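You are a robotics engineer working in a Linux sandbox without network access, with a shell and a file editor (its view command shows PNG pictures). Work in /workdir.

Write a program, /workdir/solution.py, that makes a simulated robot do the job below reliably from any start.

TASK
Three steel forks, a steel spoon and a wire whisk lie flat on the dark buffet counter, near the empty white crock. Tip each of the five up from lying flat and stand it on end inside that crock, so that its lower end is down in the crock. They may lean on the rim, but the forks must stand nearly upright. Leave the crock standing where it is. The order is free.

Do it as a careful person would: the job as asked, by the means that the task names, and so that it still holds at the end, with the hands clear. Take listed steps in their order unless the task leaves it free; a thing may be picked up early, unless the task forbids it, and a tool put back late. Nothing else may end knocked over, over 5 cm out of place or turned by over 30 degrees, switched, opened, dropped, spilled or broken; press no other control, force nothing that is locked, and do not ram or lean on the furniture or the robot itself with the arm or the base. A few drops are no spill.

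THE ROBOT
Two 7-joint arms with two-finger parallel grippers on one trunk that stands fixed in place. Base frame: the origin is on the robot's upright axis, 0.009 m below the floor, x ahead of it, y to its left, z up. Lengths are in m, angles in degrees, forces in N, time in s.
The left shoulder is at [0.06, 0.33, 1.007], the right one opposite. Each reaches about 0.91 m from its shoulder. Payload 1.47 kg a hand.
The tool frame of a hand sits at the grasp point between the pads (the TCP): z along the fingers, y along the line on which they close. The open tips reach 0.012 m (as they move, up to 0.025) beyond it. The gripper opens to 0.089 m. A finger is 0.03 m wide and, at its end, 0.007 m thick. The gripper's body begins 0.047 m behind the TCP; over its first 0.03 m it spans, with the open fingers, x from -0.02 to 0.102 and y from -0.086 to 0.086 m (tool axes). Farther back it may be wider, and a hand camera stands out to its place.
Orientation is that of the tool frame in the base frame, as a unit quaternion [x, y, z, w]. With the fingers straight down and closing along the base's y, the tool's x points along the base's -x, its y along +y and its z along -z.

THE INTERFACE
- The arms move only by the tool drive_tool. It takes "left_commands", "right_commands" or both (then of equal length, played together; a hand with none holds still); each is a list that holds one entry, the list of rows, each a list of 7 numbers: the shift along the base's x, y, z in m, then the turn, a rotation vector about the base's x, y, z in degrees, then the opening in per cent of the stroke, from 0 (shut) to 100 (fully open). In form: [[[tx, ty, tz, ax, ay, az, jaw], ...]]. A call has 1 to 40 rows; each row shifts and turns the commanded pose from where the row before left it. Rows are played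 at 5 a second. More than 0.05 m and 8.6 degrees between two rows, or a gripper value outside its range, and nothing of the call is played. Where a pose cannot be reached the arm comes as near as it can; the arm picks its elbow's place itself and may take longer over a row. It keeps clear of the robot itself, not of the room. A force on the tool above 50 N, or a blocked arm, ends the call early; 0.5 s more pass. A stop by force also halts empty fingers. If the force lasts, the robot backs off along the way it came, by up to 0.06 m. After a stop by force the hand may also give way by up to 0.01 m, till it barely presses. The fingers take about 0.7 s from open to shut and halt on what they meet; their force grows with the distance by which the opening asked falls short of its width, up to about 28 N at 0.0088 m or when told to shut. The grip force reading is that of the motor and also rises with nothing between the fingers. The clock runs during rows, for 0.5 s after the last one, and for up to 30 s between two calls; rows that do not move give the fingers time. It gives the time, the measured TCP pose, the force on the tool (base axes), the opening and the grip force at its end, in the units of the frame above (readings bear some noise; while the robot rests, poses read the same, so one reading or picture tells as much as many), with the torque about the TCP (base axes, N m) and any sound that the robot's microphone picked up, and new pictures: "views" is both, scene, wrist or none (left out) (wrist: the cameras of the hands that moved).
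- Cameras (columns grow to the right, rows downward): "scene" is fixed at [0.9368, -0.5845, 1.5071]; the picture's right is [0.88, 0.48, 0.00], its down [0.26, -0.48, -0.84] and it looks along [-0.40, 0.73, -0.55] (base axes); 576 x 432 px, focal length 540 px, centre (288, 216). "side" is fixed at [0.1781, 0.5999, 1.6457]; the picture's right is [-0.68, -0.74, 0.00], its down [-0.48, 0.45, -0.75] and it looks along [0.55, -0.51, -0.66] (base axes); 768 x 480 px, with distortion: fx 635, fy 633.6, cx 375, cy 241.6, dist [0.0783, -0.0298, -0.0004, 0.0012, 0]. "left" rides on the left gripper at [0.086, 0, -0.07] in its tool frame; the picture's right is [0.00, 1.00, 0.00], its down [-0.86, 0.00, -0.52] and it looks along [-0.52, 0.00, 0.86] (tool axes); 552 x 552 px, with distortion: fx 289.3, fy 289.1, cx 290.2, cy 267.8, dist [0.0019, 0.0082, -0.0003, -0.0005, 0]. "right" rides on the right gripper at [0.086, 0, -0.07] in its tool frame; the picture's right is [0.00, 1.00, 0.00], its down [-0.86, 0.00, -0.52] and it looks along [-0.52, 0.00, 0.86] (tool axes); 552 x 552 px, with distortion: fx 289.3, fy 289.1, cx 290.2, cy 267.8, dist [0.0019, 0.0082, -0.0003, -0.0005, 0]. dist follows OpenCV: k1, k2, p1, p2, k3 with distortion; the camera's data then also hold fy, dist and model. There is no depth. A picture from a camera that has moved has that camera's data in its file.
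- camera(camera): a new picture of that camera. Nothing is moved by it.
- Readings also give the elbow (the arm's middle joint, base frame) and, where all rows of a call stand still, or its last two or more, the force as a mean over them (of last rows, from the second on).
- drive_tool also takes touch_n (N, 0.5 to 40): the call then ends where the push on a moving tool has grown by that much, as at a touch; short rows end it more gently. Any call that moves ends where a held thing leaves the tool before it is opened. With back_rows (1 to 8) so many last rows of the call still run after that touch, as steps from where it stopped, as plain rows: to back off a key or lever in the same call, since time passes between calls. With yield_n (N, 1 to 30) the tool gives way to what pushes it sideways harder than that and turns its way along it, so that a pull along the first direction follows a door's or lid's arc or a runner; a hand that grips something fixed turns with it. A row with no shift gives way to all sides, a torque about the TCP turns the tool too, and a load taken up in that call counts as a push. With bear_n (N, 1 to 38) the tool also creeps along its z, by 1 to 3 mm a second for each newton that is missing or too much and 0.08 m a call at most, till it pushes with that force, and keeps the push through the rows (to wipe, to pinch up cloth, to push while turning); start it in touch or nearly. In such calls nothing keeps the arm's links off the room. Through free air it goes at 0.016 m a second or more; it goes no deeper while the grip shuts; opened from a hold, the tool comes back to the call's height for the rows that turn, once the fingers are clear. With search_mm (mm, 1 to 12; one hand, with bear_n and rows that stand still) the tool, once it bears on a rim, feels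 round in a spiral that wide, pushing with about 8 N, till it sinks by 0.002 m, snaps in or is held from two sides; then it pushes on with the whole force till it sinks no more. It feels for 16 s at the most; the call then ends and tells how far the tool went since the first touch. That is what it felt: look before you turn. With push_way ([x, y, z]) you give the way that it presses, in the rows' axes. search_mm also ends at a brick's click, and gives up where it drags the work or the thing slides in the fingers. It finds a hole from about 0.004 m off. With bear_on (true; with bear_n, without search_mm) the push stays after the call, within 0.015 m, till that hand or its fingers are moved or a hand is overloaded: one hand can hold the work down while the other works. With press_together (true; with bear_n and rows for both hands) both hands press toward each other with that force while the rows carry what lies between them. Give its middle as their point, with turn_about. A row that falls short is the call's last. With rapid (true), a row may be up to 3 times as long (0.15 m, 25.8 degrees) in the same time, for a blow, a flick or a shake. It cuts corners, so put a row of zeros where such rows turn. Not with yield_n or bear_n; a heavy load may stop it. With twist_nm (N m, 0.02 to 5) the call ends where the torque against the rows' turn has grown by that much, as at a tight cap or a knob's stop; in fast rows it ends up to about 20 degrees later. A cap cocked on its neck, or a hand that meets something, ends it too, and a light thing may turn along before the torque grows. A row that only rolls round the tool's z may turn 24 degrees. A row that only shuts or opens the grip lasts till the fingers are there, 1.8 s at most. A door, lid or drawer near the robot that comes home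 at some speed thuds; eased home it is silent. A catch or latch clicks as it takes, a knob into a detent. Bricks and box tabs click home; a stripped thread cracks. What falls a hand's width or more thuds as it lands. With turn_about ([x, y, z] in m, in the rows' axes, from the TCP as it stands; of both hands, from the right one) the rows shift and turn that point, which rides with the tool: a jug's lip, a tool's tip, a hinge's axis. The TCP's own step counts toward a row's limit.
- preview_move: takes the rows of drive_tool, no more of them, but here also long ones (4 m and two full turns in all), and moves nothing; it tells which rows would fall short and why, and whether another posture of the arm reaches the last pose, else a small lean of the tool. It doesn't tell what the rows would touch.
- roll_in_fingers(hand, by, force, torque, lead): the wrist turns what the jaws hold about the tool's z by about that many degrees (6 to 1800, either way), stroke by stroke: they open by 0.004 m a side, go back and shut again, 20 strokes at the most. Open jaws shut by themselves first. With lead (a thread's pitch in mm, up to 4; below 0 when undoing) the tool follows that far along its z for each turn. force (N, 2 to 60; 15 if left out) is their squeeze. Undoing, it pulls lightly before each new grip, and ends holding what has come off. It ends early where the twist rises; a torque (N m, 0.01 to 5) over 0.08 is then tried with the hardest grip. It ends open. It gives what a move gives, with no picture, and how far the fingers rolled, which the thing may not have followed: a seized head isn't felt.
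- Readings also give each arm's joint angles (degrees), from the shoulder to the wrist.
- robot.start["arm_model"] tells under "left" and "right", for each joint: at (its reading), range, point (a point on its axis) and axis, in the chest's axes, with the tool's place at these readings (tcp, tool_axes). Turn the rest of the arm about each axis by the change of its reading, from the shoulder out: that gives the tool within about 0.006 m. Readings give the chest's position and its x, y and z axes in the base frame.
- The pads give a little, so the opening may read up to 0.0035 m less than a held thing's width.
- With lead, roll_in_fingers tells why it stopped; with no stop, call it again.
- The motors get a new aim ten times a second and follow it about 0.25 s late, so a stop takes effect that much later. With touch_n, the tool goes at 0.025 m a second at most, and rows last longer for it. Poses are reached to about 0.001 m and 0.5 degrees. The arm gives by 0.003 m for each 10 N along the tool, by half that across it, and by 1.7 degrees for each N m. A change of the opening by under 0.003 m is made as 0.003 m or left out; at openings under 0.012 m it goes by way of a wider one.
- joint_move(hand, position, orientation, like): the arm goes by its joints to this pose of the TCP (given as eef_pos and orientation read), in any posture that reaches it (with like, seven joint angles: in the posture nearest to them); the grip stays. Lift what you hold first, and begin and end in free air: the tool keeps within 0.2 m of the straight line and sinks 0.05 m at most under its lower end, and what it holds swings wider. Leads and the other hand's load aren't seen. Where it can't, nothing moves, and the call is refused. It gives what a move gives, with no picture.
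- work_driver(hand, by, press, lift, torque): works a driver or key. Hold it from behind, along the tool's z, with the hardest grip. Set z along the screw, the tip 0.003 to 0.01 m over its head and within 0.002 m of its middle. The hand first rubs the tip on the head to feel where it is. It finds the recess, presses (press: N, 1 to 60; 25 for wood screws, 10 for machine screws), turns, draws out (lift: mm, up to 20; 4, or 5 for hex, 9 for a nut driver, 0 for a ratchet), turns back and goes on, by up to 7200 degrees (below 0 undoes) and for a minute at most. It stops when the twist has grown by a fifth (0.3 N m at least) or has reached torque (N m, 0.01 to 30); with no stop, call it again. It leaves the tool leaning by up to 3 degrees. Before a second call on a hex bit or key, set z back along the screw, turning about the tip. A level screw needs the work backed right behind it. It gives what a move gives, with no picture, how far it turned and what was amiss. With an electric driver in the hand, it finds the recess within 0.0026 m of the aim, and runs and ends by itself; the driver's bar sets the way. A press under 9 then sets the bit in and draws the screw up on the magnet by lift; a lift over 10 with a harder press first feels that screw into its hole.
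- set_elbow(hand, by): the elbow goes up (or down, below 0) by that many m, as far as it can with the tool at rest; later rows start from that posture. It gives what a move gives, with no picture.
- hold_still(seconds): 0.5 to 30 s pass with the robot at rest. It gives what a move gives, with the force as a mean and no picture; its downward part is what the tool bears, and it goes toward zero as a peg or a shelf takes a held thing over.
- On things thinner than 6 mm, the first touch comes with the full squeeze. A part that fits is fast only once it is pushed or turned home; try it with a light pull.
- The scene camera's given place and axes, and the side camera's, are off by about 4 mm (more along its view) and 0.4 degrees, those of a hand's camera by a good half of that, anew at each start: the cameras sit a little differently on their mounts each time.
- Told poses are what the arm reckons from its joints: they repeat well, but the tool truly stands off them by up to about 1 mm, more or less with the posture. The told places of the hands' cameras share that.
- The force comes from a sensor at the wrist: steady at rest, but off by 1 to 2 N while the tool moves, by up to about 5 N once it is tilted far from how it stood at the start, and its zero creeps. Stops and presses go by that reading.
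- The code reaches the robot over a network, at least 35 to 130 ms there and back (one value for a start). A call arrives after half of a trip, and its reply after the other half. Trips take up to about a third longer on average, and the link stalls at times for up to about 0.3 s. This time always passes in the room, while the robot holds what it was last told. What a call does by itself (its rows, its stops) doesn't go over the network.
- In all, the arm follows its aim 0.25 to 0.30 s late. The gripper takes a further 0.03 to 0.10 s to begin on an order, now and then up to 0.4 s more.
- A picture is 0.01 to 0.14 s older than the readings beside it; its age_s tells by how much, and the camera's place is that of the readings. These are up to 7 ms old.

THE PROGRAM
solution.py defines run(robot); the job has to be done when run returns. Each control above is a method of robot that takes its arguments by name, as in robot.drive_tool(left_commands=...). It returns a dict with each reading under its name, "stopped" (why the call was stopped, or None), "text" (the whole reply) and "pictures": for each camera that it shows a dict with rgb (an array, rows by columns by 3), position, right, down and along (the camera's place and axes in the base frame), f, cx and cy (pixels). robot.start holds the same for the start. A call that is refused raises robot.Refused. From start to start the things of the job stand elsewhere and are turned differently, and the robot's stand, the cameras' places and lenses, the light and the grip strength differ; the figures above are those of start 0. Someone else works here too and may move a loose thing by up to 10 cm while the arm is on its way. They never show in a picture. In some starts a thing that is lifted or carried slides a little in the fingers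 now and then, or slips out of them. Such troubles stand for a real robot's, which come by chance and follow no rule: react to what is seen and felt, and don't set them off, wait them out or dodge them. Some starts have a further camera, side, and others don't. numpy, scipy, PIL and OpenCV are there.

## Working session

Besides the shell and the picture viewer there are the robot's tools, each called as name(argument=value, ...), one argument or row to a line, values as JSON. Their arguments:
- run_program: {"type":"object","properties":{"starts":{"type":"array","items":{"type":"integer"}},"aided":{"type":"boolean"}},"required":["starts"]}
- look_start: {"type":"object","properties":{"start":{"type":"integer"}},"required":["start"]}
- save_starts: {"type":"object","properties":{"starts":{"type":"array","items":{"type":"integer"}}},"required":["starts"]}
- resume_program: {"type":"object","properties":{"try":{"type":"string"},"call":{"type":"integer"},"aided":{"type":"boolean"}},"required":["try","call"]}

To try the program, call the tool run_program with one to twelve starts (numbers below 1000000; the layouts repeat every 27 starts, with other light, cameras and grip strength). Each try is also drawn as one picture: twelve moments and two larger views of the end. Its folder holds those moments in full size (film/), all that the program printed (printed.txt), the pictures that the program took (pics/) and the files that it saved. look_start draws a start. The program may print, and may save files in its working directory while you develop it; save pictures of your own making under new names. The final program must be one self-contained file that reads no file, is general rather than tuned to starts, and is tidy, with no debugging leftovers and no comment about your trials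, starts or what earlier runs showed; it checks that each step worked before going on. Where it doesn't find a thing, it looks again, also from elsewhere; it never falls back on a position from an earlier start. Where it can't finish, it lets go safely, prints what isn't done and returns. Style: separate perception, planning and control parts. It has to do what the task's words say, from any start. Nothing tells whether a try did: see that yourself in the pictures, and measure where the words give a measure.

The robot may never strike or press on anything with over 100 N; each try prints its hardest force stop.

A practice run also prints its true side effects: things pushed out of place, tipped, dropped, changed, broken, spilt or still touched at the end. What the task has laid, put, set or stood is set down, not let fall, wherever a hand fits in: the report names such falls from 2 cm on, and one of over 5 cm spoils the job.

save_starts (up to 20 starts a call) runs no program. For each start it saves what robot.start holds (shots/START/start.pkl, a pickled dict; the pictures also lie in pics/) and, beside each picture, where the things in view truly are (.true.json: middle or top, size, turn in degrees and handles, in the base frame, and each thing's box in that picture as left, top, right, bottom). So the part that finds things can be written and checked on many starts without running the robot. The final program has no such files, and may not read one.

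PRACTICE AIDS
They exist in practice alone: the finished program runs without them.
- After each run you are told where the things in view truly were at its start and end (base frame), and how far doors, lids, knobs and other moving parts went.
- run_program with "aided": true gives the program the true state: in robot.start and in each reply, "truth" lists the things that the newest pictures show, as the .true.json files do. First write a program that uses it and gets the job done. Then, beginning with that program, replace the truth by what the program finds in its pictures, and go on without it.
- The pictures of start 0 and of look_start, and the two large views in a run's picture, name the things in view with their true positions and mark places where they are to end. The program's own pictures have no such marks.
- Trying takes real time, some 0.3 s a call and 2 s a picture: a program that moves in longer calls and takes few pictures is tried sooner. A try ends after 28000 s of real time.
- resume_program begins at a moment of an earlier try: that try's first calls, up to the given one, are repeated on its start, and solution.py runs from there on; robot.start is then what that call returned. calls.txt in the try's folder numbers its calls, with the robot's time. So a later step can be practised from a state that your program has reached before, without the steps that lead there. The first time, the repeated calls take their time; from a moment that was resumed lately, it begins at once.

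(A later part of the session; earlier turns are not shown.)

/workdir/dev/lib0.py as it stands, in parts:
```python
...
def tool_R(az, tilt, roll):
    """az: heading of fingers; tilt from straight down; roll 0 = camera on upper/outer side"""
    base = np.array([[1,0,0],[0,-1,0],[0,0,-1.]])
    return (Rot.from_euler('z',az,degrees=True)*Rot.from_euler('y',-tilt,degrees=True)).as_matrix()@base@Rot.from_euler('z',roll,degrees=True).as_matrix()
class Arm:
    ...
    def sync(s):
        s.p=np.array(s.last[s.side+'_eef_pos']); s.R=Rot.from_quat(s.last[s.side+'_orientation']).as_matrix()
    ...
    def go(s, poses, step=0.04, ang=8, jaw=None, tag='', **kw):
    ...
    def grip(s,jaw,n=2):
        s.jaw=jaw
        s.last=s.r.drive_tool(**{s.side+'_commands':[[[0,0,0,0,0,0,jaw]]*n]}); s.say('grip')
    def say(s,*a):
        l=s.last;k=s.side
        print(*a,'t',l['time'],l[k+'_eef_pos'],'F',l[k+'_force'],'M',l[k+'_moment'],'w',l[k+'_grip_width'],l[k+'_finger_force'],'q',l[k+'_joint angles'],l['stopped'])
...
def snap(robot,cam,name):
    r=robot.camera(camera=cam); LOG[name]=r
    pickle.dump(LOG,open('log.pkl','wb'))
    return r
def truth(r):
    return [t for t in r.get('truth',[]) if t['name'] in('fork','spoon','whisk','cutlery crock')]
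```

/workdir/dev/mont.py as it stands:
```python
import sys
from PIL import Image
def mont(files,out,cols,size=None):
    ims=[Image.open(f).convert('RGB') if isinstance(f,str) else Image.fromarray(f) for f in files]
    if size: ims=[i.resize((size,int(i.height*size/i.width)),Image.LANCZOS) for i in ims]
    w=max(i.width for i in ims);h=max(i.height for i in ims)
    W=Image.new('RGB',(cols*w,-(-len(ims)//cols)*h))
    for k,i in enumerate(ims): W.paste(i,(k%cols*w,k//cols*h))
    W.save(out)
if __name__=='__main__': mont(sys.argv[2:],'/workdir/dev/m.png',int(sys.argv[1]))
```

View /workdir/dev/m.png

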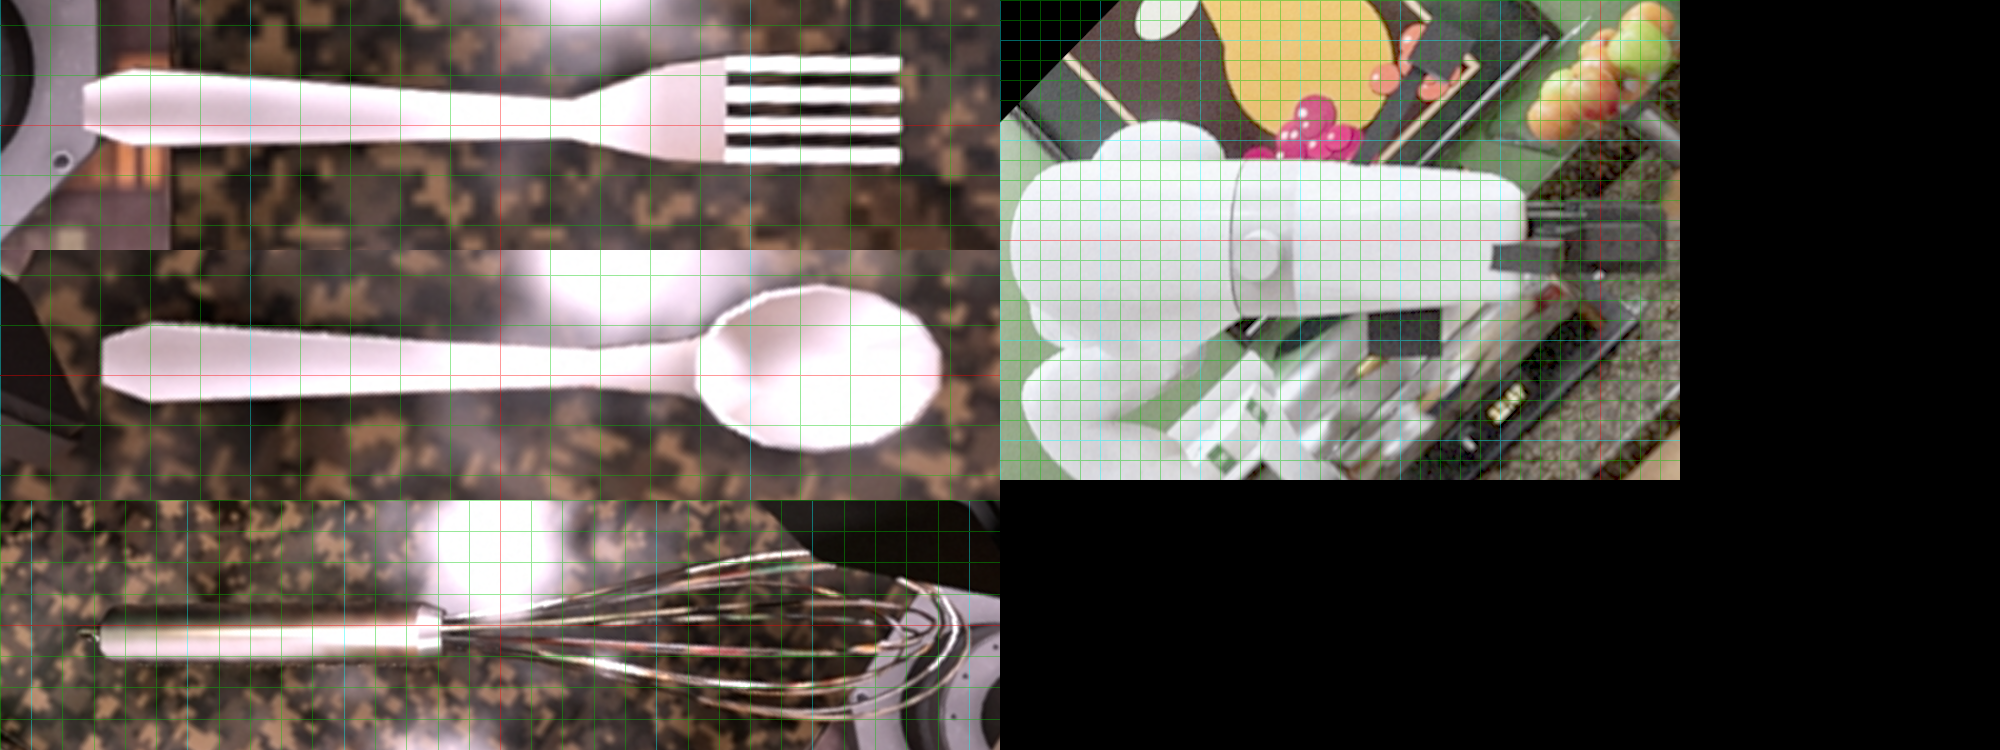

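```bash
cd /workdir; cat >> dev/lib0.py <<'E'
def unit(v): v=np.array(v,float); return v/np.linalg.norm(v)
def hd(a): return np.array([np.cos(np.radians(a)),np.sin(np.radians(a)),0])
UP=np.array([0,0,1.])
def show(r,tag=''):
    print('  T',tag,'; '.join(f"{t['name'][:2]} {t['centre']} y{t['yaw']} t{t['tilt']} {t['foot_top_z']} {t['size']} {t.get('handles','')}" for t in truth(r) if t['tilt']>2 or t['foot_top_z'][0]>0.87))
E
cat > dev/e2.py <<'E'
def run(robot):
    T=truth(robot.start); L=Arm(robot,'left')
    crock=[t for t in T if t['name']=='cutlery crock'][0]; z0=crock['foot_top_z'][0]; C=np.array([*crock['centre'][:2],z0])
    forks=sorted([t for t in T if t['name']=='fork'],key=lambda t:t['centre'][1])
    p0=np.array([0.5,0.2,1.1])
    L.go([(L.p+(p0-L.p)*(i+1)/4,tool_R(0,45*(i+1)/4,180-45*(i+1))) for i in range(4)])
    # side profile
    f=forks[0]; c=np.array(f['centre'])
    L.go([((0.55,0.1,1.05),tool_R(0,45,0)),(np.array([0.6,0.06,z0+0.06]),tool_R(18,0,-90))],jaw=100); snap(robot,'left','prof1')
    L.go([(np.array([0.64,0.11,z0+0.05]),tool_R(108,25,-180))],jaw=100) if False else None
    L.go([((0.55,0.1,1.05),tool_R(0,45,0))])
    az0=np.degrees(np.arctan2(C[1]-0.33,C[0]-0.06))
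    for k,(f,slot) in enumerate(zip(forks,(115,-115,180))):
        yaw=f['yaw']; a=hd(yaw); c=np.array([*f['centre'][:2],z0+0.004]); al=45
        R=tool_R(yaw,al,0); g=c-a*0.070
        tcp=g-R@np.array([-0.011,0,0.021])
        L.go([(tcp+UP*0.08,R),(tcp+UP*0.008,R)],jaw=38); snap(robot,'left',f'pre{k}')
        L.go([(tcp-UP*0.01,R)],step=0.002,touch_n=3,tag='touch'); print('  tcp above counter',L.p[2]-z0)
        L.go([(L.p+UP*0.0015,R)]); L.grip(0,3)
        pg,Rg=L.p.copy(),L.R.copy()
        foot=Rg.T@(c+a*0.085+UP*0.006-pg); ax=Rg.T@(-a)
        snap(robot,'left',f'grip{k}')
        L.go([(L.p+UP*0.03,R)],step=0.01); L.go([(L.p+UP*0.2,R)]); show(snap(robot,'left',f'lift{k}'),'lift')
        az=az0+(20 if k!=0 else 20)
        out=hd(az0+slot); F=C+out*0.028+UP*0.006
        Rp=Rot.from_rotvec(np.cross(UP,out)*7,degrees=True).as_matrix()@tool_R(az,90-al,180)
        tp=F-Rp@foot; hov=tp+UP*0.15; mid=hov-hd(az0)*0.12
        p0=L.p.copy()
        L.go([(p0+(mid-p0)*(i+1)/4,tool_R(yaw+(az-yaw)*(i+1)/4,45,45*(i+1))) for i in range(4)])
        L.go([(hov-out*0.01,Rp)]); show(snap(robot,'left',f'hov{k}'),'hov'); print('  pred centre',L.p+L.R@(foot+ax*0.085))
        L.go([(tp+UP*0.1-out*0.01,Rp),(tp+UP*0.012,Rp)],step=0.015)
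        L.go([(tp-UP*0.008,Rp)],step=0.002,touch_n=2,tag='down'); print('  vs plan',L.p-tp)
        show(snap(robot,'side',f'in{k}'),'in'); snap(robot,'left',f'inl{k}')
        L.grip(30,4); show(snap(robot,'left',f'rel{k}'),'rel')
        L.go([(L.p-L.R[:,2]*0.06,Rp)],step=0.01); L.go([(L.p+UP*0.08,Rp)]); show(snap(robot,'left',f'out{k}'),'out')
        p0=L.p.copy(); p1=np.array([0.55,0.25,1.1])
        L.go([(p0+(p1-p0)*(i+1)/4,tool_R(az,45,180-45*(i+1))) for i in range(4)])
    L.go([(C-hd(az0)*0.06+UP*0.24,tool_R(az0,35,0))],jaw=100); show(snap(robot,'left','top'),'top')
    robot.hold_still(seconds=30); show(snap(robot,'left','top2'),'top2')
E
cat dev/lib0.py dev/e2.py > solution.py
```

```text
(no output)
```

run_program(
  starts=[9],
  aided=true,
)

```text
start 9: the program ran to its end; ended at 150 s after 74 calls; force stops 0; side effects: none; picture: runs/004_start9/film.png
truly, at the start (base frame, m): fork middle [0.623, 0.153, 0.849], turned 18.0 degrees; fork middle [0.618, 0.242, 0.849], turned 6.0 degrees; fork middle [0.611, 0.312, 0.849], turned 6.0 degrees; spoon middle [0.697, 0.038, 0.849], turned 4.0 degrees; cutlery crock middle [0.798, 0.261, 0.91], turned 6.0 degrees; whisk middle [0.651, 0.417, 0.869], turned 6.0 degrees
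truly, at the end (base frame, m): fork middle [0.623, 0.156, 0.849], turned 19.0 degrees; crock top [0.8, 0.256, 0.848], turned 11.0 degrees; fork middle [0.619, 0.243, 0.849], turned 6.0 degrees; fork middle [0.612, 0.312, 0.849], turned 5.0 degrees; spoon middle [0.697, 0.038, 0.849], turned 4.0 degrees; cutlery crock middle [0.8, 0.256, 0.91], turned 11.0 degrees; whisk middle [0.651, 0.417, 0.869], turned 6.0 degrees; granola dispenser knob middle [0.944, 0.245, 1.042], turned to -0.0 degrees (shut 0.0, open 360.0); oat rings dispenser knob middle [0.925, 0.434, 1.042], turned to -0.0 degrees (shut 0.0, open 360.0); granola dispenser middle [0.985, 0.249, 1.097], turned -84.0 degrees; oat rings dispenser middle [0.965, 0.438, 1.097], turned -84.0 degrees; cereal cabinet drawer middle [0.77, 0.286, 0.702], slid to 0.0 (shut 0.0, open 0.4); granola dispenser lid middle [1.009, 0.252, 1.359], turned to -0.0 degrees (shut 0.0, open 88.0); corn flakes dispenser knob middle [0.906, 0.623, 1.042], turned to -0.0 degrees (shut 0.0, open 360.0); cereal-side toaster cancel button middle [0.836, -0.067, 0.88], slid to -0.0 (shut 0.0, open 0.002); oat rings dispenser lid middle [0.989, 0.441, 1.359], turned to -0.0 degrees (shut 0.0, open 88.0)
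truly, parts that move: granola dispenser knob turns from 0 (shut) to 360 (open) degrees: -0 at the start, -0 to -0 on the way, -0 at the end; cereal-side toaster cancel button slides from 0 (shut) to 2 (open) mm: -0 at the start, -0 to -0 on the way, -0 at the end; cereal-side toaster browning dial turns from 0 (shut) to 250 (open) degrees: 100 at the start, 100 to 100 on the way, 100 at the end; cereal cabinet drawer slides from 0 (shut) to 400 (open) mm: 0 at the start, 0 to 0 on the way, 0 at the end; cereal-side toaster lever slides from 0 (shut) to 76 (open) mm: -0 at the start, -0 to -0 on the way, -0 at the end; oat rings dispenser knob turns from 0 (shut) to 360 (open) degrees: -0 at the start, -0 to -0 on the way, -0 at the end; oat rings dispenser lid turns from 0 (shut) to 88 (open) degrees: -0 at the start, -0 to -0 on the way, -0 at the end; granola dispenser lid turns from 0 (shut) to 88 (open) degrees: -0 at the start, -0 to -0 on the way, -0 at the end
 0.0 q [23.2, 1.2, -23.9, 138.3, -140.7, 5.6, 145.1] None
grip t 91.0 [0.5355, 0.3039, 0.8741] F [0.3, -1.0, 4.5] M [0.01, 0.08, 0.04] w 0.0 22.1 q [23.2, 0.9, -23.9, 138.2, -140.4, 5.5, 144.6] None
 err [ 0.0002  0.0002 -0.011 ] 0.1 t 92.2 [0.5348, 0.304, 0.8903] F [0.4, -0.2, 0.0] M [0.0, 0.09, 0.01] w 0.0 22.4 q [22.0, -2.0, -24.5, 139.5, -129.5, 4.2, 131.6] stopped in row 3 (left hand): the held thing left the tool; the commanded pose is now the measured one
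 err [-0.0001  0.      0.0002] 0.2 t 94.0 [0.5347, 0.304, 1.0905] F [0.5, 0.1, -0.3] M [-0.02, 0.06, 0.01] w 0.0 22.2 q [32.0, -31.0, -25.1, 140.8, -45.6, 29.2, 44.1] None
  T lift 
 err [-0.0001 -0.0009 -0.0015] 0.3 t 99.6 [0.6121, 0.2704, 1.1549] F [0.4, -0.6, 0.2] M [0.03, 0.08, 0.05] w 0.0 22.6 q [67.7, -19.7, -48.1, 115.2, -52.1, 47.5, -123.1] None
 err [ 0.     -0.     -0.0001] 0.2 t 101.3 [0.7417, 0.2592, 1.1563] F [0.2, -0.2, -0.1] M [0.02, 0.03, 0.03] w 0.0 22.6 q [58.8, 16.2, -56.5, 97.5, -9.5, 24.5, -147.7] None
  T hov 
  pred centre [0.76987521 0.26341088 1.08237358]
 err [-0.0003  0.0006 -0.0001] 0.2 t 104.1 [0.7314, 0.2608, 1.0183] F [0.5, -0.1, 0.2] M [-0.01, 0.11, 0.02] w 0.0 22.6 q [58.7, 24.4, -56.4, 113.8, -7.7, 3.5, -142.8] None
down err [-0.0006  0.      0.0034] 0.2 t 106.8 [0.7311, 0.2602, 1.0018] F [-0.5, -0.2, 0.2] M [0.01, 0.13, 0.05] w 0.0 22.7 q [57.6, 25.8, -55.2, 114.8, -7.6, 1.5, -141.9] stopped in row 10 (left hand): the force on the tool changed by as much as was asked; the commanded pose now lies on the row's line, as far along as the tool got
  vs plan [-6.22154238e-04  2.10901210e-05 -4.56031171e-03]
  T in 
grip t 108.8 [0.731, 0.2601, 1.0027] F [0.3, -0.3, 1.1] M [-0.02, 0.08, 0.02] w 0.027 0.0 q [57.6, 25.8, -55.3, 114.8, -7.7, 1.5, -141.9] None
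  T rel 
 err [0.0004 0.     0.0005] 0.5 t 110.7 [0.6856, 0.2498, 1.0395] F [0.4, -0.1, 0.2] M [0.0, 0.08, 0.03] w 0.027 0.0 q [81.5, 18.9, -77.1, 121.9, -14.5, 5.6, -137.7] None
 err [ 0.      0.     -0.0001] 0.4 t 112.0 [0.6856, 0.2498, 1.1194] F [0.5, -0.7, 0.0] M [0.03, 0.09, 0.09] w 0.027 0.1 q [95.7, 13.0, -90.5, 114.1, -16.2, 18.3, -140.2] None
  T out 
 err [0.0001 0.0002 0.0015] 0.4 t 117.6 [0.5501, 0.2502, 1.1015] F [0.4, -0.5, 0.0] M [0.03, 0.08, 0.05] w 0.027 0.1 q [118.7, 55.5, -120.0, 131.9, 53.1, 41.6, -10.0] None
 err [-0.0005 -0.0007 -0.0007] 0.3 t 119.4 [0.7378, 0.2659, 1.0813] F [0.4, -0.1, -0.1] M [0.0, 0.06, -0.01] w 0.0889 0.1 q [61.7, 35.9, -74.7, 90.4, 51.0, 48.5, -28.6] None
  T top 
  T top2
```

```bash
cd /workdir; grep -E "touch|tcp above|grip|stopped" runs/004_start9/printed.txt | cut -c1-200; cat > dev/sh.py <<'E'
import sys,pickle,glob
from mont import mont
run=sorted(glob.glob(f'/workdir/runs/{sys.argv[1]}*'))[-1]
L=pickle.load(open(run+'/log.pkl','rb'))
mont([list(L[n]['pictures'].values())[0]['rgb'] for n in sys.argv[4:]],'/workdir/dev/m.png',int(sys.argv[2]),int(sys.argv[3]) or None)
E
python3 dev/sh.py 004 4 0 prof1 pre0 grip0 grip1
```

```text
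touch err [0.0001 0.0002 0.0117] 0.5 t 17.2 [0.5498, 0.1294, 0.8703] F [0.5, 0.0, 0.3] M [-0.01, 0.1, 0.02] w 0.0338 0.1 q [7.1, 10.1, 23.0, 131.5, -84.3, 34.9, 118.9] stopped in row 5 (left hand): th
  tcp above counter 0.028299999999999992
grip t 19.7 [0.55, 0.1282, 0.8735] F [0.5, -0.9, 3.4] M [-0.01, 0.05, 0.03] w 0.0 22.8 q [7.1, 9.8, 23.1, 131.4, -83.7, 35.1, 117.5] None
down err [0.0005 0.     0.0041] 0.2 t 36.4 [0.7627, 0.3014, 1.0047] F [0.8, -0.1, 1.0] M [-0.02, 0.04, 0.0] w 0.0 22.8 q [16.3, 21.2, -15.8, 104.9, -16.4, 9.8, -143.3] stopped in row 10 (left hand): t
grip t 39.3 [0.7635, 0.3008, 1.0035] F [0.6, -0.4, -0.2] M [0.03, 0.08, 0.05] w 0.027 0.1 q [16.3, 21.5, -15.8, 104.7, -16.4, 9.7, -143.3] None
touch err [ 0.     -0.0005  0.011 ] 0.4 t 52.8 [0.5414, 0.2334, 0.8696] F [0.4, -0.2, 0.1] M [0.01, 0.1, 0.02] w 0.0338 0.1 q [-3.5, 2.5, 12.3, 139.1, -117.1, 12.2, 127.5] stopped in row 6 (left hand)
  tcp above counter 0.02760000000000007
grip t 55.5 [0.5414, 0.2332, 0.874] F [-0.2, -0.5, 3.8] M [0.01, 0.04, 0.02] w 0.0 22.0 q [-3.3, 1.8, 12.4, 139.4, -117.0, 12.5, 128.3] None
 err [-0.0004  0.0011 -0.0104] 0.4 t 56.6 [0.5409, 0.2344, 0.8905] F [0.5, -0.3, 0.0] M [-0.01, 0.1, 0.01] w 0.0 22.9 q [-3.9, -0.9, 11.8, 140.2, -109.4, 10.2, 120.2] stopped in row 3 (left hand): the
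down err [ 0.0007 -0.0005  0.0046] 0.3 t 72.0 [0.7553, 0.2145, 1.0038] F [0.8, -0.4, 0.9] M [0.0, 0.09, 0.04] w 0.0 22.5 q [37.9, 24.9, -30.1, 99.9, -43.6, 19.7, -115.7] stopped in row 10 (left hand):
grip t 74.9 [0.7554, 0.2143, 1.0028] F [0.4, -0.1, 0.1] M [0.0, 0.09, 0.04] w 0.027 0.0 q [37.9, 25.0, -30.1, 99.9, -43.6, 19.5, -115.6] None
touch err [0.0002 0.0001 0.0113] 0.3 t 88.3 [0.5346, 0.304, 0.8699] F [0.1, -0.4, 0.0] M [0.01, 0.06, 0.02] w 0.0338 0.2 q [23.2, 1.5, -23.9, 138.1, -141.1, 5.3, 145.3] stopped in row 6 (left hand): t
  tcp above counter 0.027900000000000036
grip t 91.0 [0.5355, 0.3039, 0.8741] F [0.3, -1.0, 4.5] M [0.01, 0.08, 0.04] w 0.0 22.1 q [23.2, 0.9, -23.9, 138.2, -140.4, 5.5, 144.6] None
 err [ 0.0002  0.0002 -0.011 ] 0.1 t 92.2 [0.5348, 0.304, 0.8903] F [0.4, -0.2, 0.0] M [0.0, 0.09, 0.01] w 0.0 22.4 q [22.0, -2.0, -24.5, 139.5, -129.5, 4.2, 131.6] stopped in row 3 (left hand): the h
down err [-0.0006  0.      0.0034] 0.2 t 106.8 [0.7311, 0.2602, 1.0018] F [-0.5, -0.2, 0.2] M [0.01, 0.13, 0.05] w 0.0 22.7 q [57.6, 25.8, -55.2, 114.8, -7.6, 1.5, -141.9] stopped in row 10 (left hand
grip t 108.8 [0.731, 0.2601, 1.0027] F [0.3, -0.3, 1.1] M [-0.02, 0.08, 0.02] w 0.027 0.0 q [57.6, 25.8, -55.3, 114.8, -7.7, 1.5, -141.9] None
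```

View /workdir/dev/m.png

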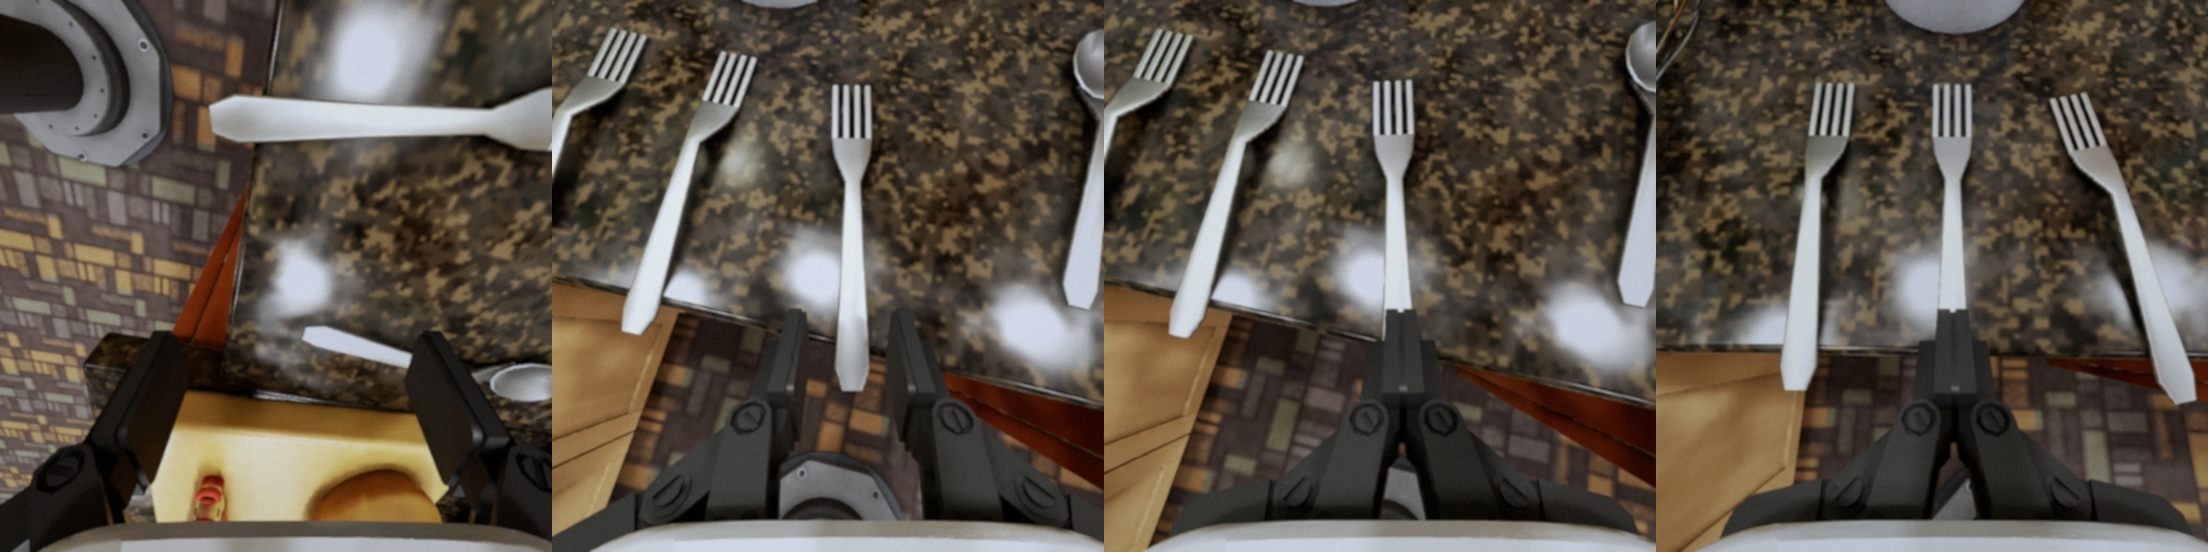

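```bash
cd /workdir; cat > dev/e3.py <<'E'
def run(robot):
    t00=time.time()
    T=truth(robot.start); L=Arm(robot,'left')
    crock=[t for t in T if t['name']=='cutlery crock'][0]; z0=crock['foot_top_z'][0]; C=np.array([*crock['centre'][:2],z0])
    p0=np.array([0.55,0.2,1.05])
    L.go([(L.p+(p0-L.p)*(i+1)/4,tool_R(0,30*(i+1)/4,180-45*(i+1))) for i in range(4)])
    snap(robot,'left','o')
    def near(r,c): return min(truth(r),key=lambda t:np.linalg.norm(np.array(t['centre'])-c))
    def test(c,s,al,tag,jaw=35,press=1.5):
        f=near(snap(robot,'side',tag+'s'),c); yaw=f['yaw']
        if abs(yaw)>90: yaw=(yaw+360)%360-180
        a=hd(yaw); c=np.array([*f['centre'][:2],z0])
        R=tool_R(yaw,al,0); g=c-a*s
        tcp=g-R@np.array([-0.015 if al>5 else 0,0,0.024])
        L.go([(tcp+UP*0.06,R),(tcp+UP*0.004,R)],jaw=jaw)
        L.go([(tcp-UP*0.004,R)],step=0.001,touch_n=press,tag='touch'); print('  vs plan',L.p[2]-tcp[2])
        L.last=robot.drive_tool(left_commands=[[[0,0,0,0,0,0,jaw]]*4+[[0,0,0,0,0,0,0]]*3],bear_n=2.0); L.jaw=0; L.sync(); L.say('GRIP',tag); print('  vs plan',L.p[2]-tcp[2])
        f=near(L.last,c); print('   after grip',f)
        loc=L.R.T@(np.array(f['centre'])-L.p); pg=L.p.copy()
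        L.go([(pg+UP*0.04,R)],step=0.01); print('   lifted',near(L.last,L.p+L.R@loc))
        print('   lifted pic',near(snap(robot,'left',tag),L.p+L.R@loc),L.p+L.R@loc)
        L.go([(pg+UP*0.09,R),(pg+UP*0.04,R),(pg+UP*0.09,R),(pg+UP*0.04,R)],step=0.05)
        L.last=robot.hold_still(seconds=5); L.say('held')
        print('   shaken',near(snap(robot,'left',tag+'b'),L.p+L.R@loc),L.p+L.R@loc)
        L.go([(pg+UP*0.002,R)],step=0.01); L.grip(jaw); L.go([(pg+UP*0.06,R)])
        print('wall',time.time()-t00)
    A,B,S=np.array([0.603,0.283,z0]),np.array([0.673,0.209,z0]),np.array([0.706,0.103,z0])
    L.go([(np.array([0.68,0.2,z0+0.06]),tool_R(0,15,0))],jaw=100); snap(robot,'left','p1')
    L.go([(np.array([0.68,0.11,z0+0.06]),tool_R(0,15,0))],jaw=100); snap(robot,'left','p2')
    test(B,0.072,45,'tine45',45)
    test(B,0.072,20,'tine20',45)
    test(S,0.072,0,'sp0')
    test(S,0.075,20,'sp20')
    test(S,0.072,45,'sp45')
    test(S,0.055,45,'sp45b')
E
cat dev/lib0.py dev/e3.py > solution.py
```

```text
(no output)
```

run_program(
  starts=[11],
  aided=true,
)

```text
start 11: the program ran to its end; ended at 566 s after 130 calls; force stops 0; side effects: none; picture: runs/005_start11/film.png
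truly, at the start (base frame, m): fork middle [0.673, 0.209, 0.859], turned -175.0 degrees; fork middle [0.603, 0.283, 0.859], turned 5.0 degrees; fork middle [0.597, 0.353, 0.859], turned 5.0 degrees; spoon middle [0.706, 0.103, 0.859], turned -6.0 degrees; cutlery crock middle [0.782, 0.297, 0.92], turned 5.0 degrees; whisk middle [0.632, 0.487, 0.879], turned -25.0 degrees; cream cheese portion middle [0.609, -0.499, 0.887], turned -177.0 degrees; cream cheese portion middle [0.598, -0.46, 0.867], turned -130.0 degrees; cream cheese portion middle [0.59, -0.52, 0.867], turned -109.0 degrees; cream cheese portion middle [0.661, -0.464, 0.887], turned 84.0 degrees; steel buffet bowl middle [0.645, -0.496, 0.88], turned -107.0 degrees; cream cheese portion middle [0.645, -0.496, 0.867], turned -80.0 degrees; cream cheese portion middle [0.653, -0.437, 0.867], turned 147.0 degrees
truly, at the end (base frame, m): fork middle [0.673, 0.209, 0.859], turned -175.0 degrees; fork middle [0.603, 0.283, 0.859], turned 5.0 degrees; fork middle [0.597, 0.353, 0.859], turned 5.0 degrees; spoon middle [0.706, 0.103, 0.859], turned -6.0 degrees; cutlery crock middle [0.782, 0.297, 0.92], turned 5.0 degrees; whisk middle [0.632, 0.487, 0.879], turned -25.0 degrees; cream cheese portion middle [0.609, -0.499, 0.887], turned -177.0 degrees; cream cheese portion middle [0.598, -0.46, 0.867], turned -130.0 degrees; cream cheese portion middle [0.59, -0.52, 0.867], turned -109.0 degrees; cream cheese portion middle [0.661, -0.464, 0.887], turned 84.0 degrees; steel buffet bowl middle [0.645, -0.496, 0.88], turned -107.0 degrees; cream cheese portion middle [0.645, -0.496, 0.867], turned -80.0 degrees; cream cheese portion middle [0.653, -0.437, 0.867], turned 147.0 degrees
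 M [0.1, 0.01, 0.03] w 0.0309 0.0 q [-138.0, -94.4, 18.0, 111.7, 74.5, 154.7, 175.5] None
 err [ 0.    0.   -0.06] 112.1 t 468.9 [0.4144, 0.3114, 1.1291] F [0.1, -0.6, -0.3] M [0.09, 0.01, 0.03] w 0.0309 0.1 q [-138.0, -94.4, 18.0, 111.7, 74.5, 154.7, 175.5] None
wall 723.9948532581329
 err [-0.2306  0.202   0.2445] 112.1 t 469.8 [0.4144, 0.3114, 1.1291] F [0.0, -0.5, -0.3] M [0.08, 0.0, 0.03] w 0.0309 0.0 q [-138.0, -94.4, 18.0, 111.7, 74.5, 154.7, 175.5] None
touch err [-0.2306  0.202   0.2525] 112.1 t 554.9 [0.4144, 0.3114, 1.1291] F [0.2, -0.6, -0.5] M [0.1, 0.01, 0.03] w 0.0309 0.0 q [-138.0, -94.4, 18.0, 111.7, 74.5, 154.7, 175.5] None
  vs plan 0.24852283553372467
GRIP sp45b t 556.0 [0.4149, 0.3118, 1.1268] F [0.0, -0.7, -0.5] M [0.09, -0.01, 0.03] w 0.0309 0.1 q [-138.9, -95.1, 17.5, 112.0, 75.1, 155.5, 175.2] None
  vs plan 0.2462228355337247
   after grip {'name': 'spoon', 'centre': [0.706, 0.103, 0.859], 'size': [0.165, 0.036, 0.014], 'yaw': -6.0, 'tilt': 0, 'foot_top_z': [0.853, 0.866]}
 err [ 0.    0.   -0.04] 111.9 t 556.8 [0.4149, 0.3118, 1.1268] F [0.1, -0.7, -0.4] M [0.1, 0.0, 0.03] w 0.0 17.2 q [-138.9, -95.1, 17.6, 112.0, 75.0, 155.4, 175.2] None
   lifted {'name': 'spoon', 'centre': [0.706, 0.103, 0.859], 'size': [0.165, 0.036, 0.014], 'yaw': -6.0, 'tilt': 0, 'foot_top_z': [0.853, 0.866]}
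   lifted pic {'name': 'spoon', 'centre': [0.706, 0.103, 0.859], 'size': [0.165, 0.036, 0.014], 'yaw': -6.0, 'tilt': 0, 'foot_top_z': [0.853, 0.866]} [0.706 0.103 0.859]
 err [ 0.    0.   -0.04] 111.9 t 557.6 [0.4149, 0.3118, 1.1268] F [0.1, -0.8, -0.4] M [0.11, 0.0, 0.04] w 0.0 16.9 q [-138.9, -95.1, 17.6, 112.0, 75.0, 155.4, 175.2] None
held t 563.1 [0.4149, 0.3118, 1.1268] F [0.1, -0.7, -0.5] M [0.1, 0.0, 0.03] w 0.0 17.0 q [-138.9, -95.1, 17.6, 112.0, 75.0, 155.4, 175.2] None
   shaken {'name': 'spoon', 'centre': [0.706, 0.103, 0.859], 'size': [0.165, 0.036, 0.014], 'yaw': -6.0, 'tilt': 0, 'foot_top_z': [0.853, 0.866]} [0.706 0.103 0.859]
 err [ 0.     0.    -0.002] 111.9 t 564.0 [0.4149, 0.3118, 1.1268] F [0.1, -0.7, -0.4] M [0.11, 0.0, 0.03] w 0.0 16.7 q [-138.9, -95.1, 17.6, 112.0, 75.0, 155.4, 175.2] None
grip t 565.3 [0.4149, 0.3118, 1.1268] F [0.1, -0.7, -0.4] M [0.1, 0.01, 0.03] w 0.0309 0.0 q [-138.9, -95.1, 17.6, 112.0, 75.0, 155.4, 175.2] None
 err [ 0.    0.   -0.06] 111.9 t 566.1 [0.4149, 0.3118, 1.1268] F [0.1, -0.7, -0.4] M [0.11, -0.01, 0.04] w 0.0309 0.0 q [-138.9, -95.1, 17.6, 112.0, 75.0, 155.4, 175.2] None
wall 889.5935151576996
```

```bash
cd /workdir; grep -E "vs plan|GRIP|lifted|shaken|held|wall|after" $(ls -d runs/* | tail -1)/printed.txt | sed -e "s/'size': [^]]*]//; s/ q \[.*\]//" | cut -c1-200
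```

```text
  vs plan 0.26282283553372465
GRIP tine45 t 79.8 [0.412, 0.3117, 1.1434] F [0.5, 0.1, -0.2] M [-0.02, 0.07, -0.02] w 0.0399 0.0 None
  vs plan 0.26282283553372465
   after grip {'name': 'fork', 'centre': [0.673, 0.209, 0.859], , 'yaw': -175.0, 'tilt': 0, 'foot_top_z': [0.853, 0.866]}
   lifted {'name': 'fork', 'centre': [0.673, 0.209, 0.859], , 'yaw': -175.0, 'tilt': 0, 'foot_top_z': [0.853, 0.866]}
   lifted pic {'name': 'fork', 'centre': [0.673, 0.209, 0.859], , 'yaw': -175.0, 'tilt': 0, 'foot_top_z': [0.853, 0.866]} [0.673 0.209 0.859]
held t 87.0 [0.412, 0.3117, 1.1434] F [0.4, 0.0, -0.2] M [0.0, 0.07, -0.01] w 0.0 17.0 None
   shaken {'name': 'fork', 'centre': [0.673, 0.209, 0.859], , 'yaw': -175.0, 'tilt': 0, 'foot_top_z': [0.853, 0.866]} [0.673 0.209 0.859]
wall 137.04571318626404
  vs plan 0.2627170749512532
GRIP tine20 t 167.6 [0.4126, 0.3115, 1.1378] F [0.2, -0.3, -0.3] M [0.03, 0.02, 0.01] w 0.0 17.3 None
  vs plan 0.25711707495125313
   after grip {'name': 'fork', 'centre': [0.673, 0.209, 0.859], , 'yaw': -175.0, 'tilt': 0, 'foot_top_z': [0.853, 0.866]}
   lifted {'name': 'fork', 'centre': [0.673, 0.209, 0.859], , 'yaw': -175.0, 'tilt': 0, 'foot_top_z': [0.853, 0.866]}
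   lifted pic {'name': 'fork', 'centre': [0.673, 0.209, 0.859], , 'yaw': -175.0, 'tilt': 0, 'foot_top_z': [0.853, 0.866]} [0.6729 0.209  0.859 ]
held t 174.7 [0.4125, 0.3116, 1.1379] F [0.2, -0.2, -0.2] M [0.02, 0.02, 0.0] w 0.0 17.0 None
   shaken {'name': 'fork', 'centre': [0.673, 0.209, 0.859], , 'yaw': -175.0, 'tilt': 0, 'foot_top_z': [0.853, 0.866]} [0.6729 0.2091 0.859 ]
wall 269.58689522743225
  vs plan 0.2607999999999999
GRIP sp0 t 266.8 [0.4145, 0.3113, 1.1315] F [0.1, -0.6, -0.3] M [0.08, 0.0, 0.02] w 0.0 17.0 None
  vs plan 0.25449999999999995
   after grip {'name': 'spoon', 'centre': [0.706, 0.103, 0.859], , 'yaw': -6.0, 'tilt': 0, 'foot_top_z': [0.853, 0.866]}
   lifted {'name': 'spoon', 'centre': [0.706, 0.103, 0.859], , 'yaw': -6.0, 'tilt': 0, 'foot_top_z': [0.853, 0.866]}
   lifted pic {'name': 'spoon', 'centre': [0.706, 0.103, 0.859], , 'yaw': -6.0, 'tilt': 0, 'foot_top_z': [0.853, 0.866]} [0.70616698 0.10328286 0.85926966]
held t 273.9 [0.4144, 0.3113, 1.1317] F [0.1, -0.5, -0.4] M [0.07, 0.0, 0.02] w 0.0 17.4 None
   shaken {'name': 'spoon', 'centre': [0.706, 0.103, 0.859], , 'yaw': -6.0, 'tilt': 0, 'foot_top_z': [0.853, 0.866]} [0.70616698 0.10328286 0.85926966]
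wall 420.26434111595154
  vs plan 0.25101707495125314
GRIP sp20 t 362.9 [0.4143, 0.3116, 1.1303] F [-0.1, -0.6, -0.3] M [0.09, -0.02, 0.03] w 0.0309 0.0 None
  vs plan 0.2496170749512533
   after grip {'name': 'spoon', 'centre': [0.706, 0.103, 0.859], , 'yaw': -6.0, 'tilt': 0, 'foot_top_z': [0.853, 0.866]}
   lifted {'name': 'spoon', 'centre': [0.706, 0.103, 0.859], , 'yaw': -6.0, 'tilt': 0, 'foot_top_z': [0.853, 0.866]}
   lifted pic {'name': 'spoon', 'centre': [0.706, 0.103, 0.859], , 'yaw': -6.0, 'tilt': 0, 'foot_top_z': [0.853, 0.866]} [0.70626712 0.10328321 0.85906973]
held t 370.6 [0.4143, 0.3116, 1.1303] F [0.0, -0.5, -0.3] M [0.08, -0.01, 0.03] w 0.0 16.9 None
   shaken {'name': 'spoon', 'centre': [0.706, 0.103, 0.859], , 'yaw': -6.0, 'tilt': 0, 'foot_top_z': [0.853, 0.866]} [0.70626712 0.10328321 0.85906973]
wall 571.0192861557007
  vs plan 0.24972283553372476
GRIP sp45 t 458.4 [0.4144, 0.3114, 1.1291] F [0.1, -0.4, -0.5] M [0.07, 0.0, 0.03] w 0.0309 0.1 None
  vs plan 0.24852283553372467
   after grip {'name': 'spoon', 'centre': [0.706, 0.103, 0.859], , 'yaw': -6.0, 'tilt': 0, 'foot_top_z': [0.853, 0.866]}
   lifted {'name': 'spoon', 'centre': [0.706, 0.103, 0.859], , 'yaw': -6.0, 'tilt': 0, 'foot_top_z': [0.853, 0.866]}
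   lifted pic {'name': 'spoon', 'centre': [0.706, 0.103, 0.859], , 'yaw': -6.0, 'tilt': 0, 'foot_top_z': [0.853, 0.866]} [0.70626671 0.10328325 0.85906969]
held t 466.0 [0.4144, 0.3114, 1.1291] F [0.1, -0.5, -0.3] M [0.09, 0.01, 0.03] w 0.0 17.3 None
   shaken {'name': 'spoon', 'centre': [0.706, 0.103, 0.859], , 'yaw': -6.0, 'tilt': 0, 'foot_top_z': [0.853, 0.866]} [0.70626671 0.10328325 0.85906969]
wall 723.9948532581329
  vs plan 0.24852283553372467
GRIP sp45b t 556.0 [0.4149, 0.3118, 1.1268] F [0.0, -0.7, -0.5] M [0.09, -0.01, 0.03] w 0.0309 0.1 None
  vs plan 0.2462228355337247
   after grip {'name': 'spoon', 'centre': [0.706, 0.103, 0.859], , 'yaw': -6.0, 'tilt': 0, 'foot_top_z': [0.853, 0.866]}
   lifted {'name': 'spoon', 'centre': [0.706, 0.103, 0.859], , 'yaw': -6.0, 'tilt': 0, 'foot_top_z': [0.853, 0.866]}
   lifted pic {'name': 'spoon', 'centre': [0.706, 0.103, 0.859], , 'yaw': -6.0, 'tilt': 0, 'foot_top_z': [0.853, 0.866]} [0.706 0.103 0.859]
held t 563.1 [0.4149, 0.3118, 1.1268] F [0.1, -0.7, -0.5] M [0.1, 0.0, 0.03] w 0.0 17.0 None
   shaken {'name': 'spoon', 'centre': [0.706, 0.103, 0.859], , 'yaw': -6.0, 'tilt': 0, 'foot_top_z': [0.853, 0.866]} [0.706 0.103 0.859]
wall 889.5935151576996
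```

```bash
cd /workdir; head -4 runs/005_start11/printed.txt | cut -c1-220; echo; head -22 runs/004_start9/printed.txt | sed -e 's/F \[.*w / w /' | cut -c1-170; python3 -c "
import pickle
for s in range(27):
    d=pickle.load(open(f'shots/{s}/start.pkl','rb'))
    print(s,d['left_eef_pos'],d['left_joint angles'],d['right_eef_pos'],d['right_joint angles'])
" | sed 's/, / /g'
```

```text
 err [-0.1377  0.113   0.0944] 115.2 t 2.5 [0.4123, 0.313, 1.1444] F [0.1, -0.1, -0.3] M [0.0, 0.02, -0.01] w 0.0888 0.0 q [-137.9, -91.5, 17.9, 108.9, 73.3, 154.3, 175.5] None
 err [-0.2687  0.1125  0.2313] 114.2 t 3.3 [0.4113, 0.3125, 1.1443] F [0.3, -0.2, -0.2] M [0.02, 0.04, -0.01] w 0.0888 0.0 q [-137.8, -91.4, 18.0, 109.0, 73.2, 154.3, 175.4] None
 err [-0.2687  0.2025  0.2314] 114.2 t 4.2 [0.4113, 0.3125, 1.1444] F [0.3, -0.2, -0.3] M [0.01, 0.04, 0.0] w 0.0888 0.1 q [-137.7, -91.4, 18.0, 109.0, 73.2, 154.3, 175.4] None
 err [-0.1836  0.1103  0.2598] 121.5 t 5.5 [0.4113, 0.3125, 1.1444] F [0.3, -0.2, -0.3] M [0.02, 0.05, 0.0] w 0.0399 0.1 q [-137.7, -91.4, 18.0, 109.0, 73.2, 154.3, 175.4] None

 err [ 0.0005  0.001  -0.0014] 0.4 t 5.5 [0.5005, 0.201, 1.0986]  w 0.0889 0.2 q [17.9, -31.6, 1.4, 143.0, -27.5, 28.1, 39.1] None
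 err [-0.0003 -0.0002  0.    ] 0.6 t 9.9 [0.5997, 0.0598, 0.902]  w 0.0889 0.1 q [11.5, 30.7, 19.3, 87.6, -10.6, 64.0, 141.2] None
 err [0.     0.0002 0.0009] 0.6 t 13.7 [0.55, 0.1002, 1.0509]  w 0.0889 0.0 q [11.1, -11.2, 16.5, 130.9, -41.8, 24.7, 60.8] None
 err [-0.0002 -0.0001 -0.0002] 0.5 t 15.4 [0.5495, 0.1291, 0.8764]  w 0.0338 0.1 q [7.0, 9.2, 23.2, 131.7, -83.1, 34.9, 117.8] None
touch err [0.0001 0.0002 0.0117] 0.5 t 17.2 [0.5498, 0.1294, 0.8703]  w lies on the row's line, as far along as the tool got
  tcp above counter 0.028299999999999992
 err [-0.0003 -0.0001 -0.0003] 0.4 t 18.1 [0.5495, 0.1293, 0.8715]  w 0.0338 0.0 q [7.2, 9.9, 23.0, 131.7, -84.8, 35.0, 118.7] None
grip t 19.7 [0.55, 0.1282, 0.8735]  w 0.0 22.8 q [7.1, 9.8, 23.1, 131.4, -83.7, 35.1, 117.5] None
 err [ 0.0002  0.0001 -0.0001] 0.5 t 21.3 [0.5497, 0.1294, 0.9014]  w 0.0 22.5 q [6.6, 5.7, 23.5, 131.8, -77.2, 34.6, 111.0] None
 err [ 0.     -0.0004  0.0003] 0.2 t 23.0 [0.5497, 0.129, 1.1017]  w 0.0 22.7 q [9.1, -11.9, 21.9, 120.8, -41.3, 46.4, 72.9] None
  T lift 
 err [ 0.0012 -0.0011  0.0008] 0.1 t 28.6 [0.644, 0.3114, 1.1594]  w 0.0 22.6 q [19.8, -8.1, -13.9, 112.9, -28.5, 34.8, -142.5] None
 err [-0.0007 -0.0001  0.0011] 0.2 t 30.8 [0.7649, 0.2919, 1.1597]  w 0.0 22.2 q [16.6, 15.5, -13.8, 87.1, -10.0, 33.1, -151.3] None
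  T hov 
  pred centre [0.78736705 0.28781172 1.08339333]
 err [-0.0005  0.0006 -0.0008] 0.2 t 33.6 [0.7617, 0.302, 1.0198]  w 0.0 22.4 q [16.2, 19.9, -15.4, 104.1, -15.6, 11.8, -144.6] None
down err [0.0005 0.     0.0041] 0.2 t 36.4 [0.7627, 0.3014, 1.0047]  w lies on the row's line, as far along as the tool got
  vs plan [ 4.58834117e-04  3.00180631e-05 -3.94825106e-03]
  T in 
grip t 39.3 [0.7635, 0.3008, 1.0035]  w 0.027 0.1 q [16.3, 21.5, -15.8, 104.7, -16.4, 9.7, -143.3] None
  T rel 
 err [ 0.0002 -0.0003 -0.0008] 0.4 t 41.9 [0.7202, 0.2952, 1.0456]  w 0.027 0.0 q [20.6, 10.7, -18.6, 112.0, -22.7, 13.3, -138.8] None
0 [0.3561 0.1635 1.2486] [63.8 -18.1 -24.2 85.3 -7.9 111.3 -142.2] [0.3635 -0.1445 1.2582] [74.4 -14.8 -32.1 79.6 -8.5 112.7 -140.1]
1 [0.2753 0.1645 1.2882] [58.3 -23.3 -11.8 82.6 -5.3 120.2 -135.2] [0.3697 -0.1292 1.2501] [39.4 -10.4 -5.2 79.9 -1.0 110.4 -146.0]
2 [0.327 0.2159 1.2294] [57.6 -29.5 -19.9 97.4 -10.3 110.3 -143.4] [0.3149 -0.0573 1.2718] [43.7 -6.4 2.8 71.4 0.3 115.0 -133.4]
3 [0.315 0.2322 1.2486] [54.2 -30.0 -18.1 94.4 -9.8 114.1 -145.6] [0.3168 -0.0471 1.2601] [48.5 -6.4 -0.7 73.9 -0.1 112.5 -132.1]
4 [0.3204 -0.0006 1.186] [45.4 -6.6 5.7 87.8 0.7 98.9 -128.8] [0.2571 -0.2945 1.3049] [73.2 -37.9 -21.7 82.6 -17.8 132.0 -136.4]
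5 [0.3281 0.213 1.2328] [78.8 -33.7 -29.9 95.7 -17.5 113.4 -133.9] [0.3681 -0.1336 1.2082] [59.9 -16.8 -20.6 92.6 -6.0 103.1 -141.3]
6 [0.3276 0.2152 1.1916] [62.1 -34.3 -22.5 106.8 -12.9 105.1 -140.2] [0.3886 -0.0446 1.2073] [36.1 -1.7 4.7 78.6 0.1 103.2 -139.0]
7 [0.2649 0.2884 1.2907] [60.7 -36.5 -19.0 87.3 -14.0 126.8 -143.3] [0.3915 0.018 1.1675] [42.3 4.2 4.4 78.7 -0.3 97.0 -133.4]
8 [0.3193 -0.0276 1.1785] [46.0 -3.2 7.6 85.4 0.4 97.7 -126.3] [0.3329 -0.4245 1.2662] [-71.6 -28.8 28.8 86.8 15.2 118.1 141.3]
9 [0.2895 0.2634 1.2694] [77.7 -38.9 -25.4 90.8 -19.1 123.8 -133.5] [0.3199 -0.019 1.2547] [37.2 -2.5 12.2 70.5 0.6 111.8 -130.2]
10 [0.3259 0.2172 1.2829] [77.8 -26.6 -30.4 81.5 -15.3 121.0 -137.8] [0.3083 -0.087 1.2724] [39.7 -11.5 3.6 76.5 0.8 114.9 -136.4]
11 [0.3319 0.3761 1.1984] [-57.5 -38.5 25.2 106.5 16.4 108.7 148.2] [0.3364 -0.4298 1.1788] [75.7 -60.7 -36.5 105.2 -38.4 123.2 -147.7]
12 [0.338 0.1976 1.2288] [98.0 -38.1 -37.4 94.0 -24.6 115.8 -124.3] [0.3073 -0.0911 1.2971] [36.6 -8.1 6.1 67.8 1.0 120.2 -136.9]
13 [0.3068 0.243 1.2267] [59.4 -35.8 -20.3 101.3 -12.7 112.4 -142.2] [0.311 -0.0772 1.2828] [40.5 -8.1 3.9 70.9 0.6 117.2 -135.4]
14 [0.3136 -0.0633 1.1747] [54.3 2.2 2.9 80.0 -0.1 97.9 -122.8] [0.3737 -0.4692 1.2425] [-60.4 -18.6 25.7 86.6 8.4 110.0 147.0]
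15 [0.2391 0.3103 1.2652] [67.1 -46.8 -18.4 96.3 -17.0 127.9 -136.5] [0.3197 0.0193 1.183] [48.4 -4.1 4.6 85.7 0.3 98.3 -127.0]
16 [0.2818 0.2723 1.2733] [57.4 -35.2 -18.6 91.3 -12.6 121.9 -144.7] [0.3921 -0.0042 1.1791] [40.7 2.0 3.9 79.3 -0.2 98.7 -135.3]
17 [0.2844 0.269 1.2381] [62.9 -40.8 -20.6 100.7 -15.1 117.3 -140.1] [0.3196 0.0149 1.1777] [48.2 -5.1 4.4 87.6 0.4 97.5 -127.3]
18 [0.2525 0.2993 1.2418] [60.1 -46.2 -18.1 102.3 -15.1 121.7 -140.8] [0.3203 0.0012 1.2023] [46.8 -5.2 4.6 83.4 0.4 101.8 -128.6]
19 [0.2871 0.2657 1.2977] [68.0 -32.1 -23.1 82.7 -15.0 126.4 -140.8] [0.3876 -0.0545 1.2076] [35.7 -3.3 4.1 80.4 0.2 102.9 -140.2]
20 [0.3115 0.3424 1.2048] [70.2 -50.8 -29.7 105.9 -25.8 118.3 -142.6] [0.3191 0.0271 1.174] [49.7 -3.5 4.2 86.5 0.2 97.0 -126.1]
21 [0.3044 0.2455 1.2522] [76.3 -37.1 -26.5 93.9 -18.2 119.2 -134.1] [0.4012 -0.539 1.1805] [-49.2 -11.5 14.9 93.4 2.9 97.8 145.8]
22 [0.3123 0.2349 1.2057] [71.7 -39.7 -25.8 105.2 -17.4 110.8 -135.0] [0.382 -0.0862 1.2204] [33.4 -7.0 3.3 82.2 0.4 104.8 -143.2]
23 [0.3219 0.2231 1.244] [48.6 -28.0 -15.2 94.7 -7.6 112.3 -147.7] [0.3751 -0.1142 1.1944] [51.2 -14.1 -13.4 93.4 -3.3 100.2 -142.3]
24 [0.2868 0.2665 1.2319] [69.2 -42.6 -22.9 101.8 -17.3 117.4 -136.2] [0.3911 -0.0224 1.1797] [38.2 -0.9 4.6 82.7 0.1 98.2 -137.2]
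25 [0.308 0.2413 1.2452] [54.8 -32.4 -18.2 96.3 -10.6 114.4 -145.2] [0.387 -0.0586 1.1755] [76.9 -8.2 -33.0 89.8 -4.5 97.0 -136.5]
26 [0.3134 0.2361 1.2961] [78.0 -28.2 -29.4 79.2 -16.4 124.7 -137.8] [0.3151 -0.0568 1.244] [41.7 -10.2 4.3 80.8 0.8 109.3 -133.8]
```

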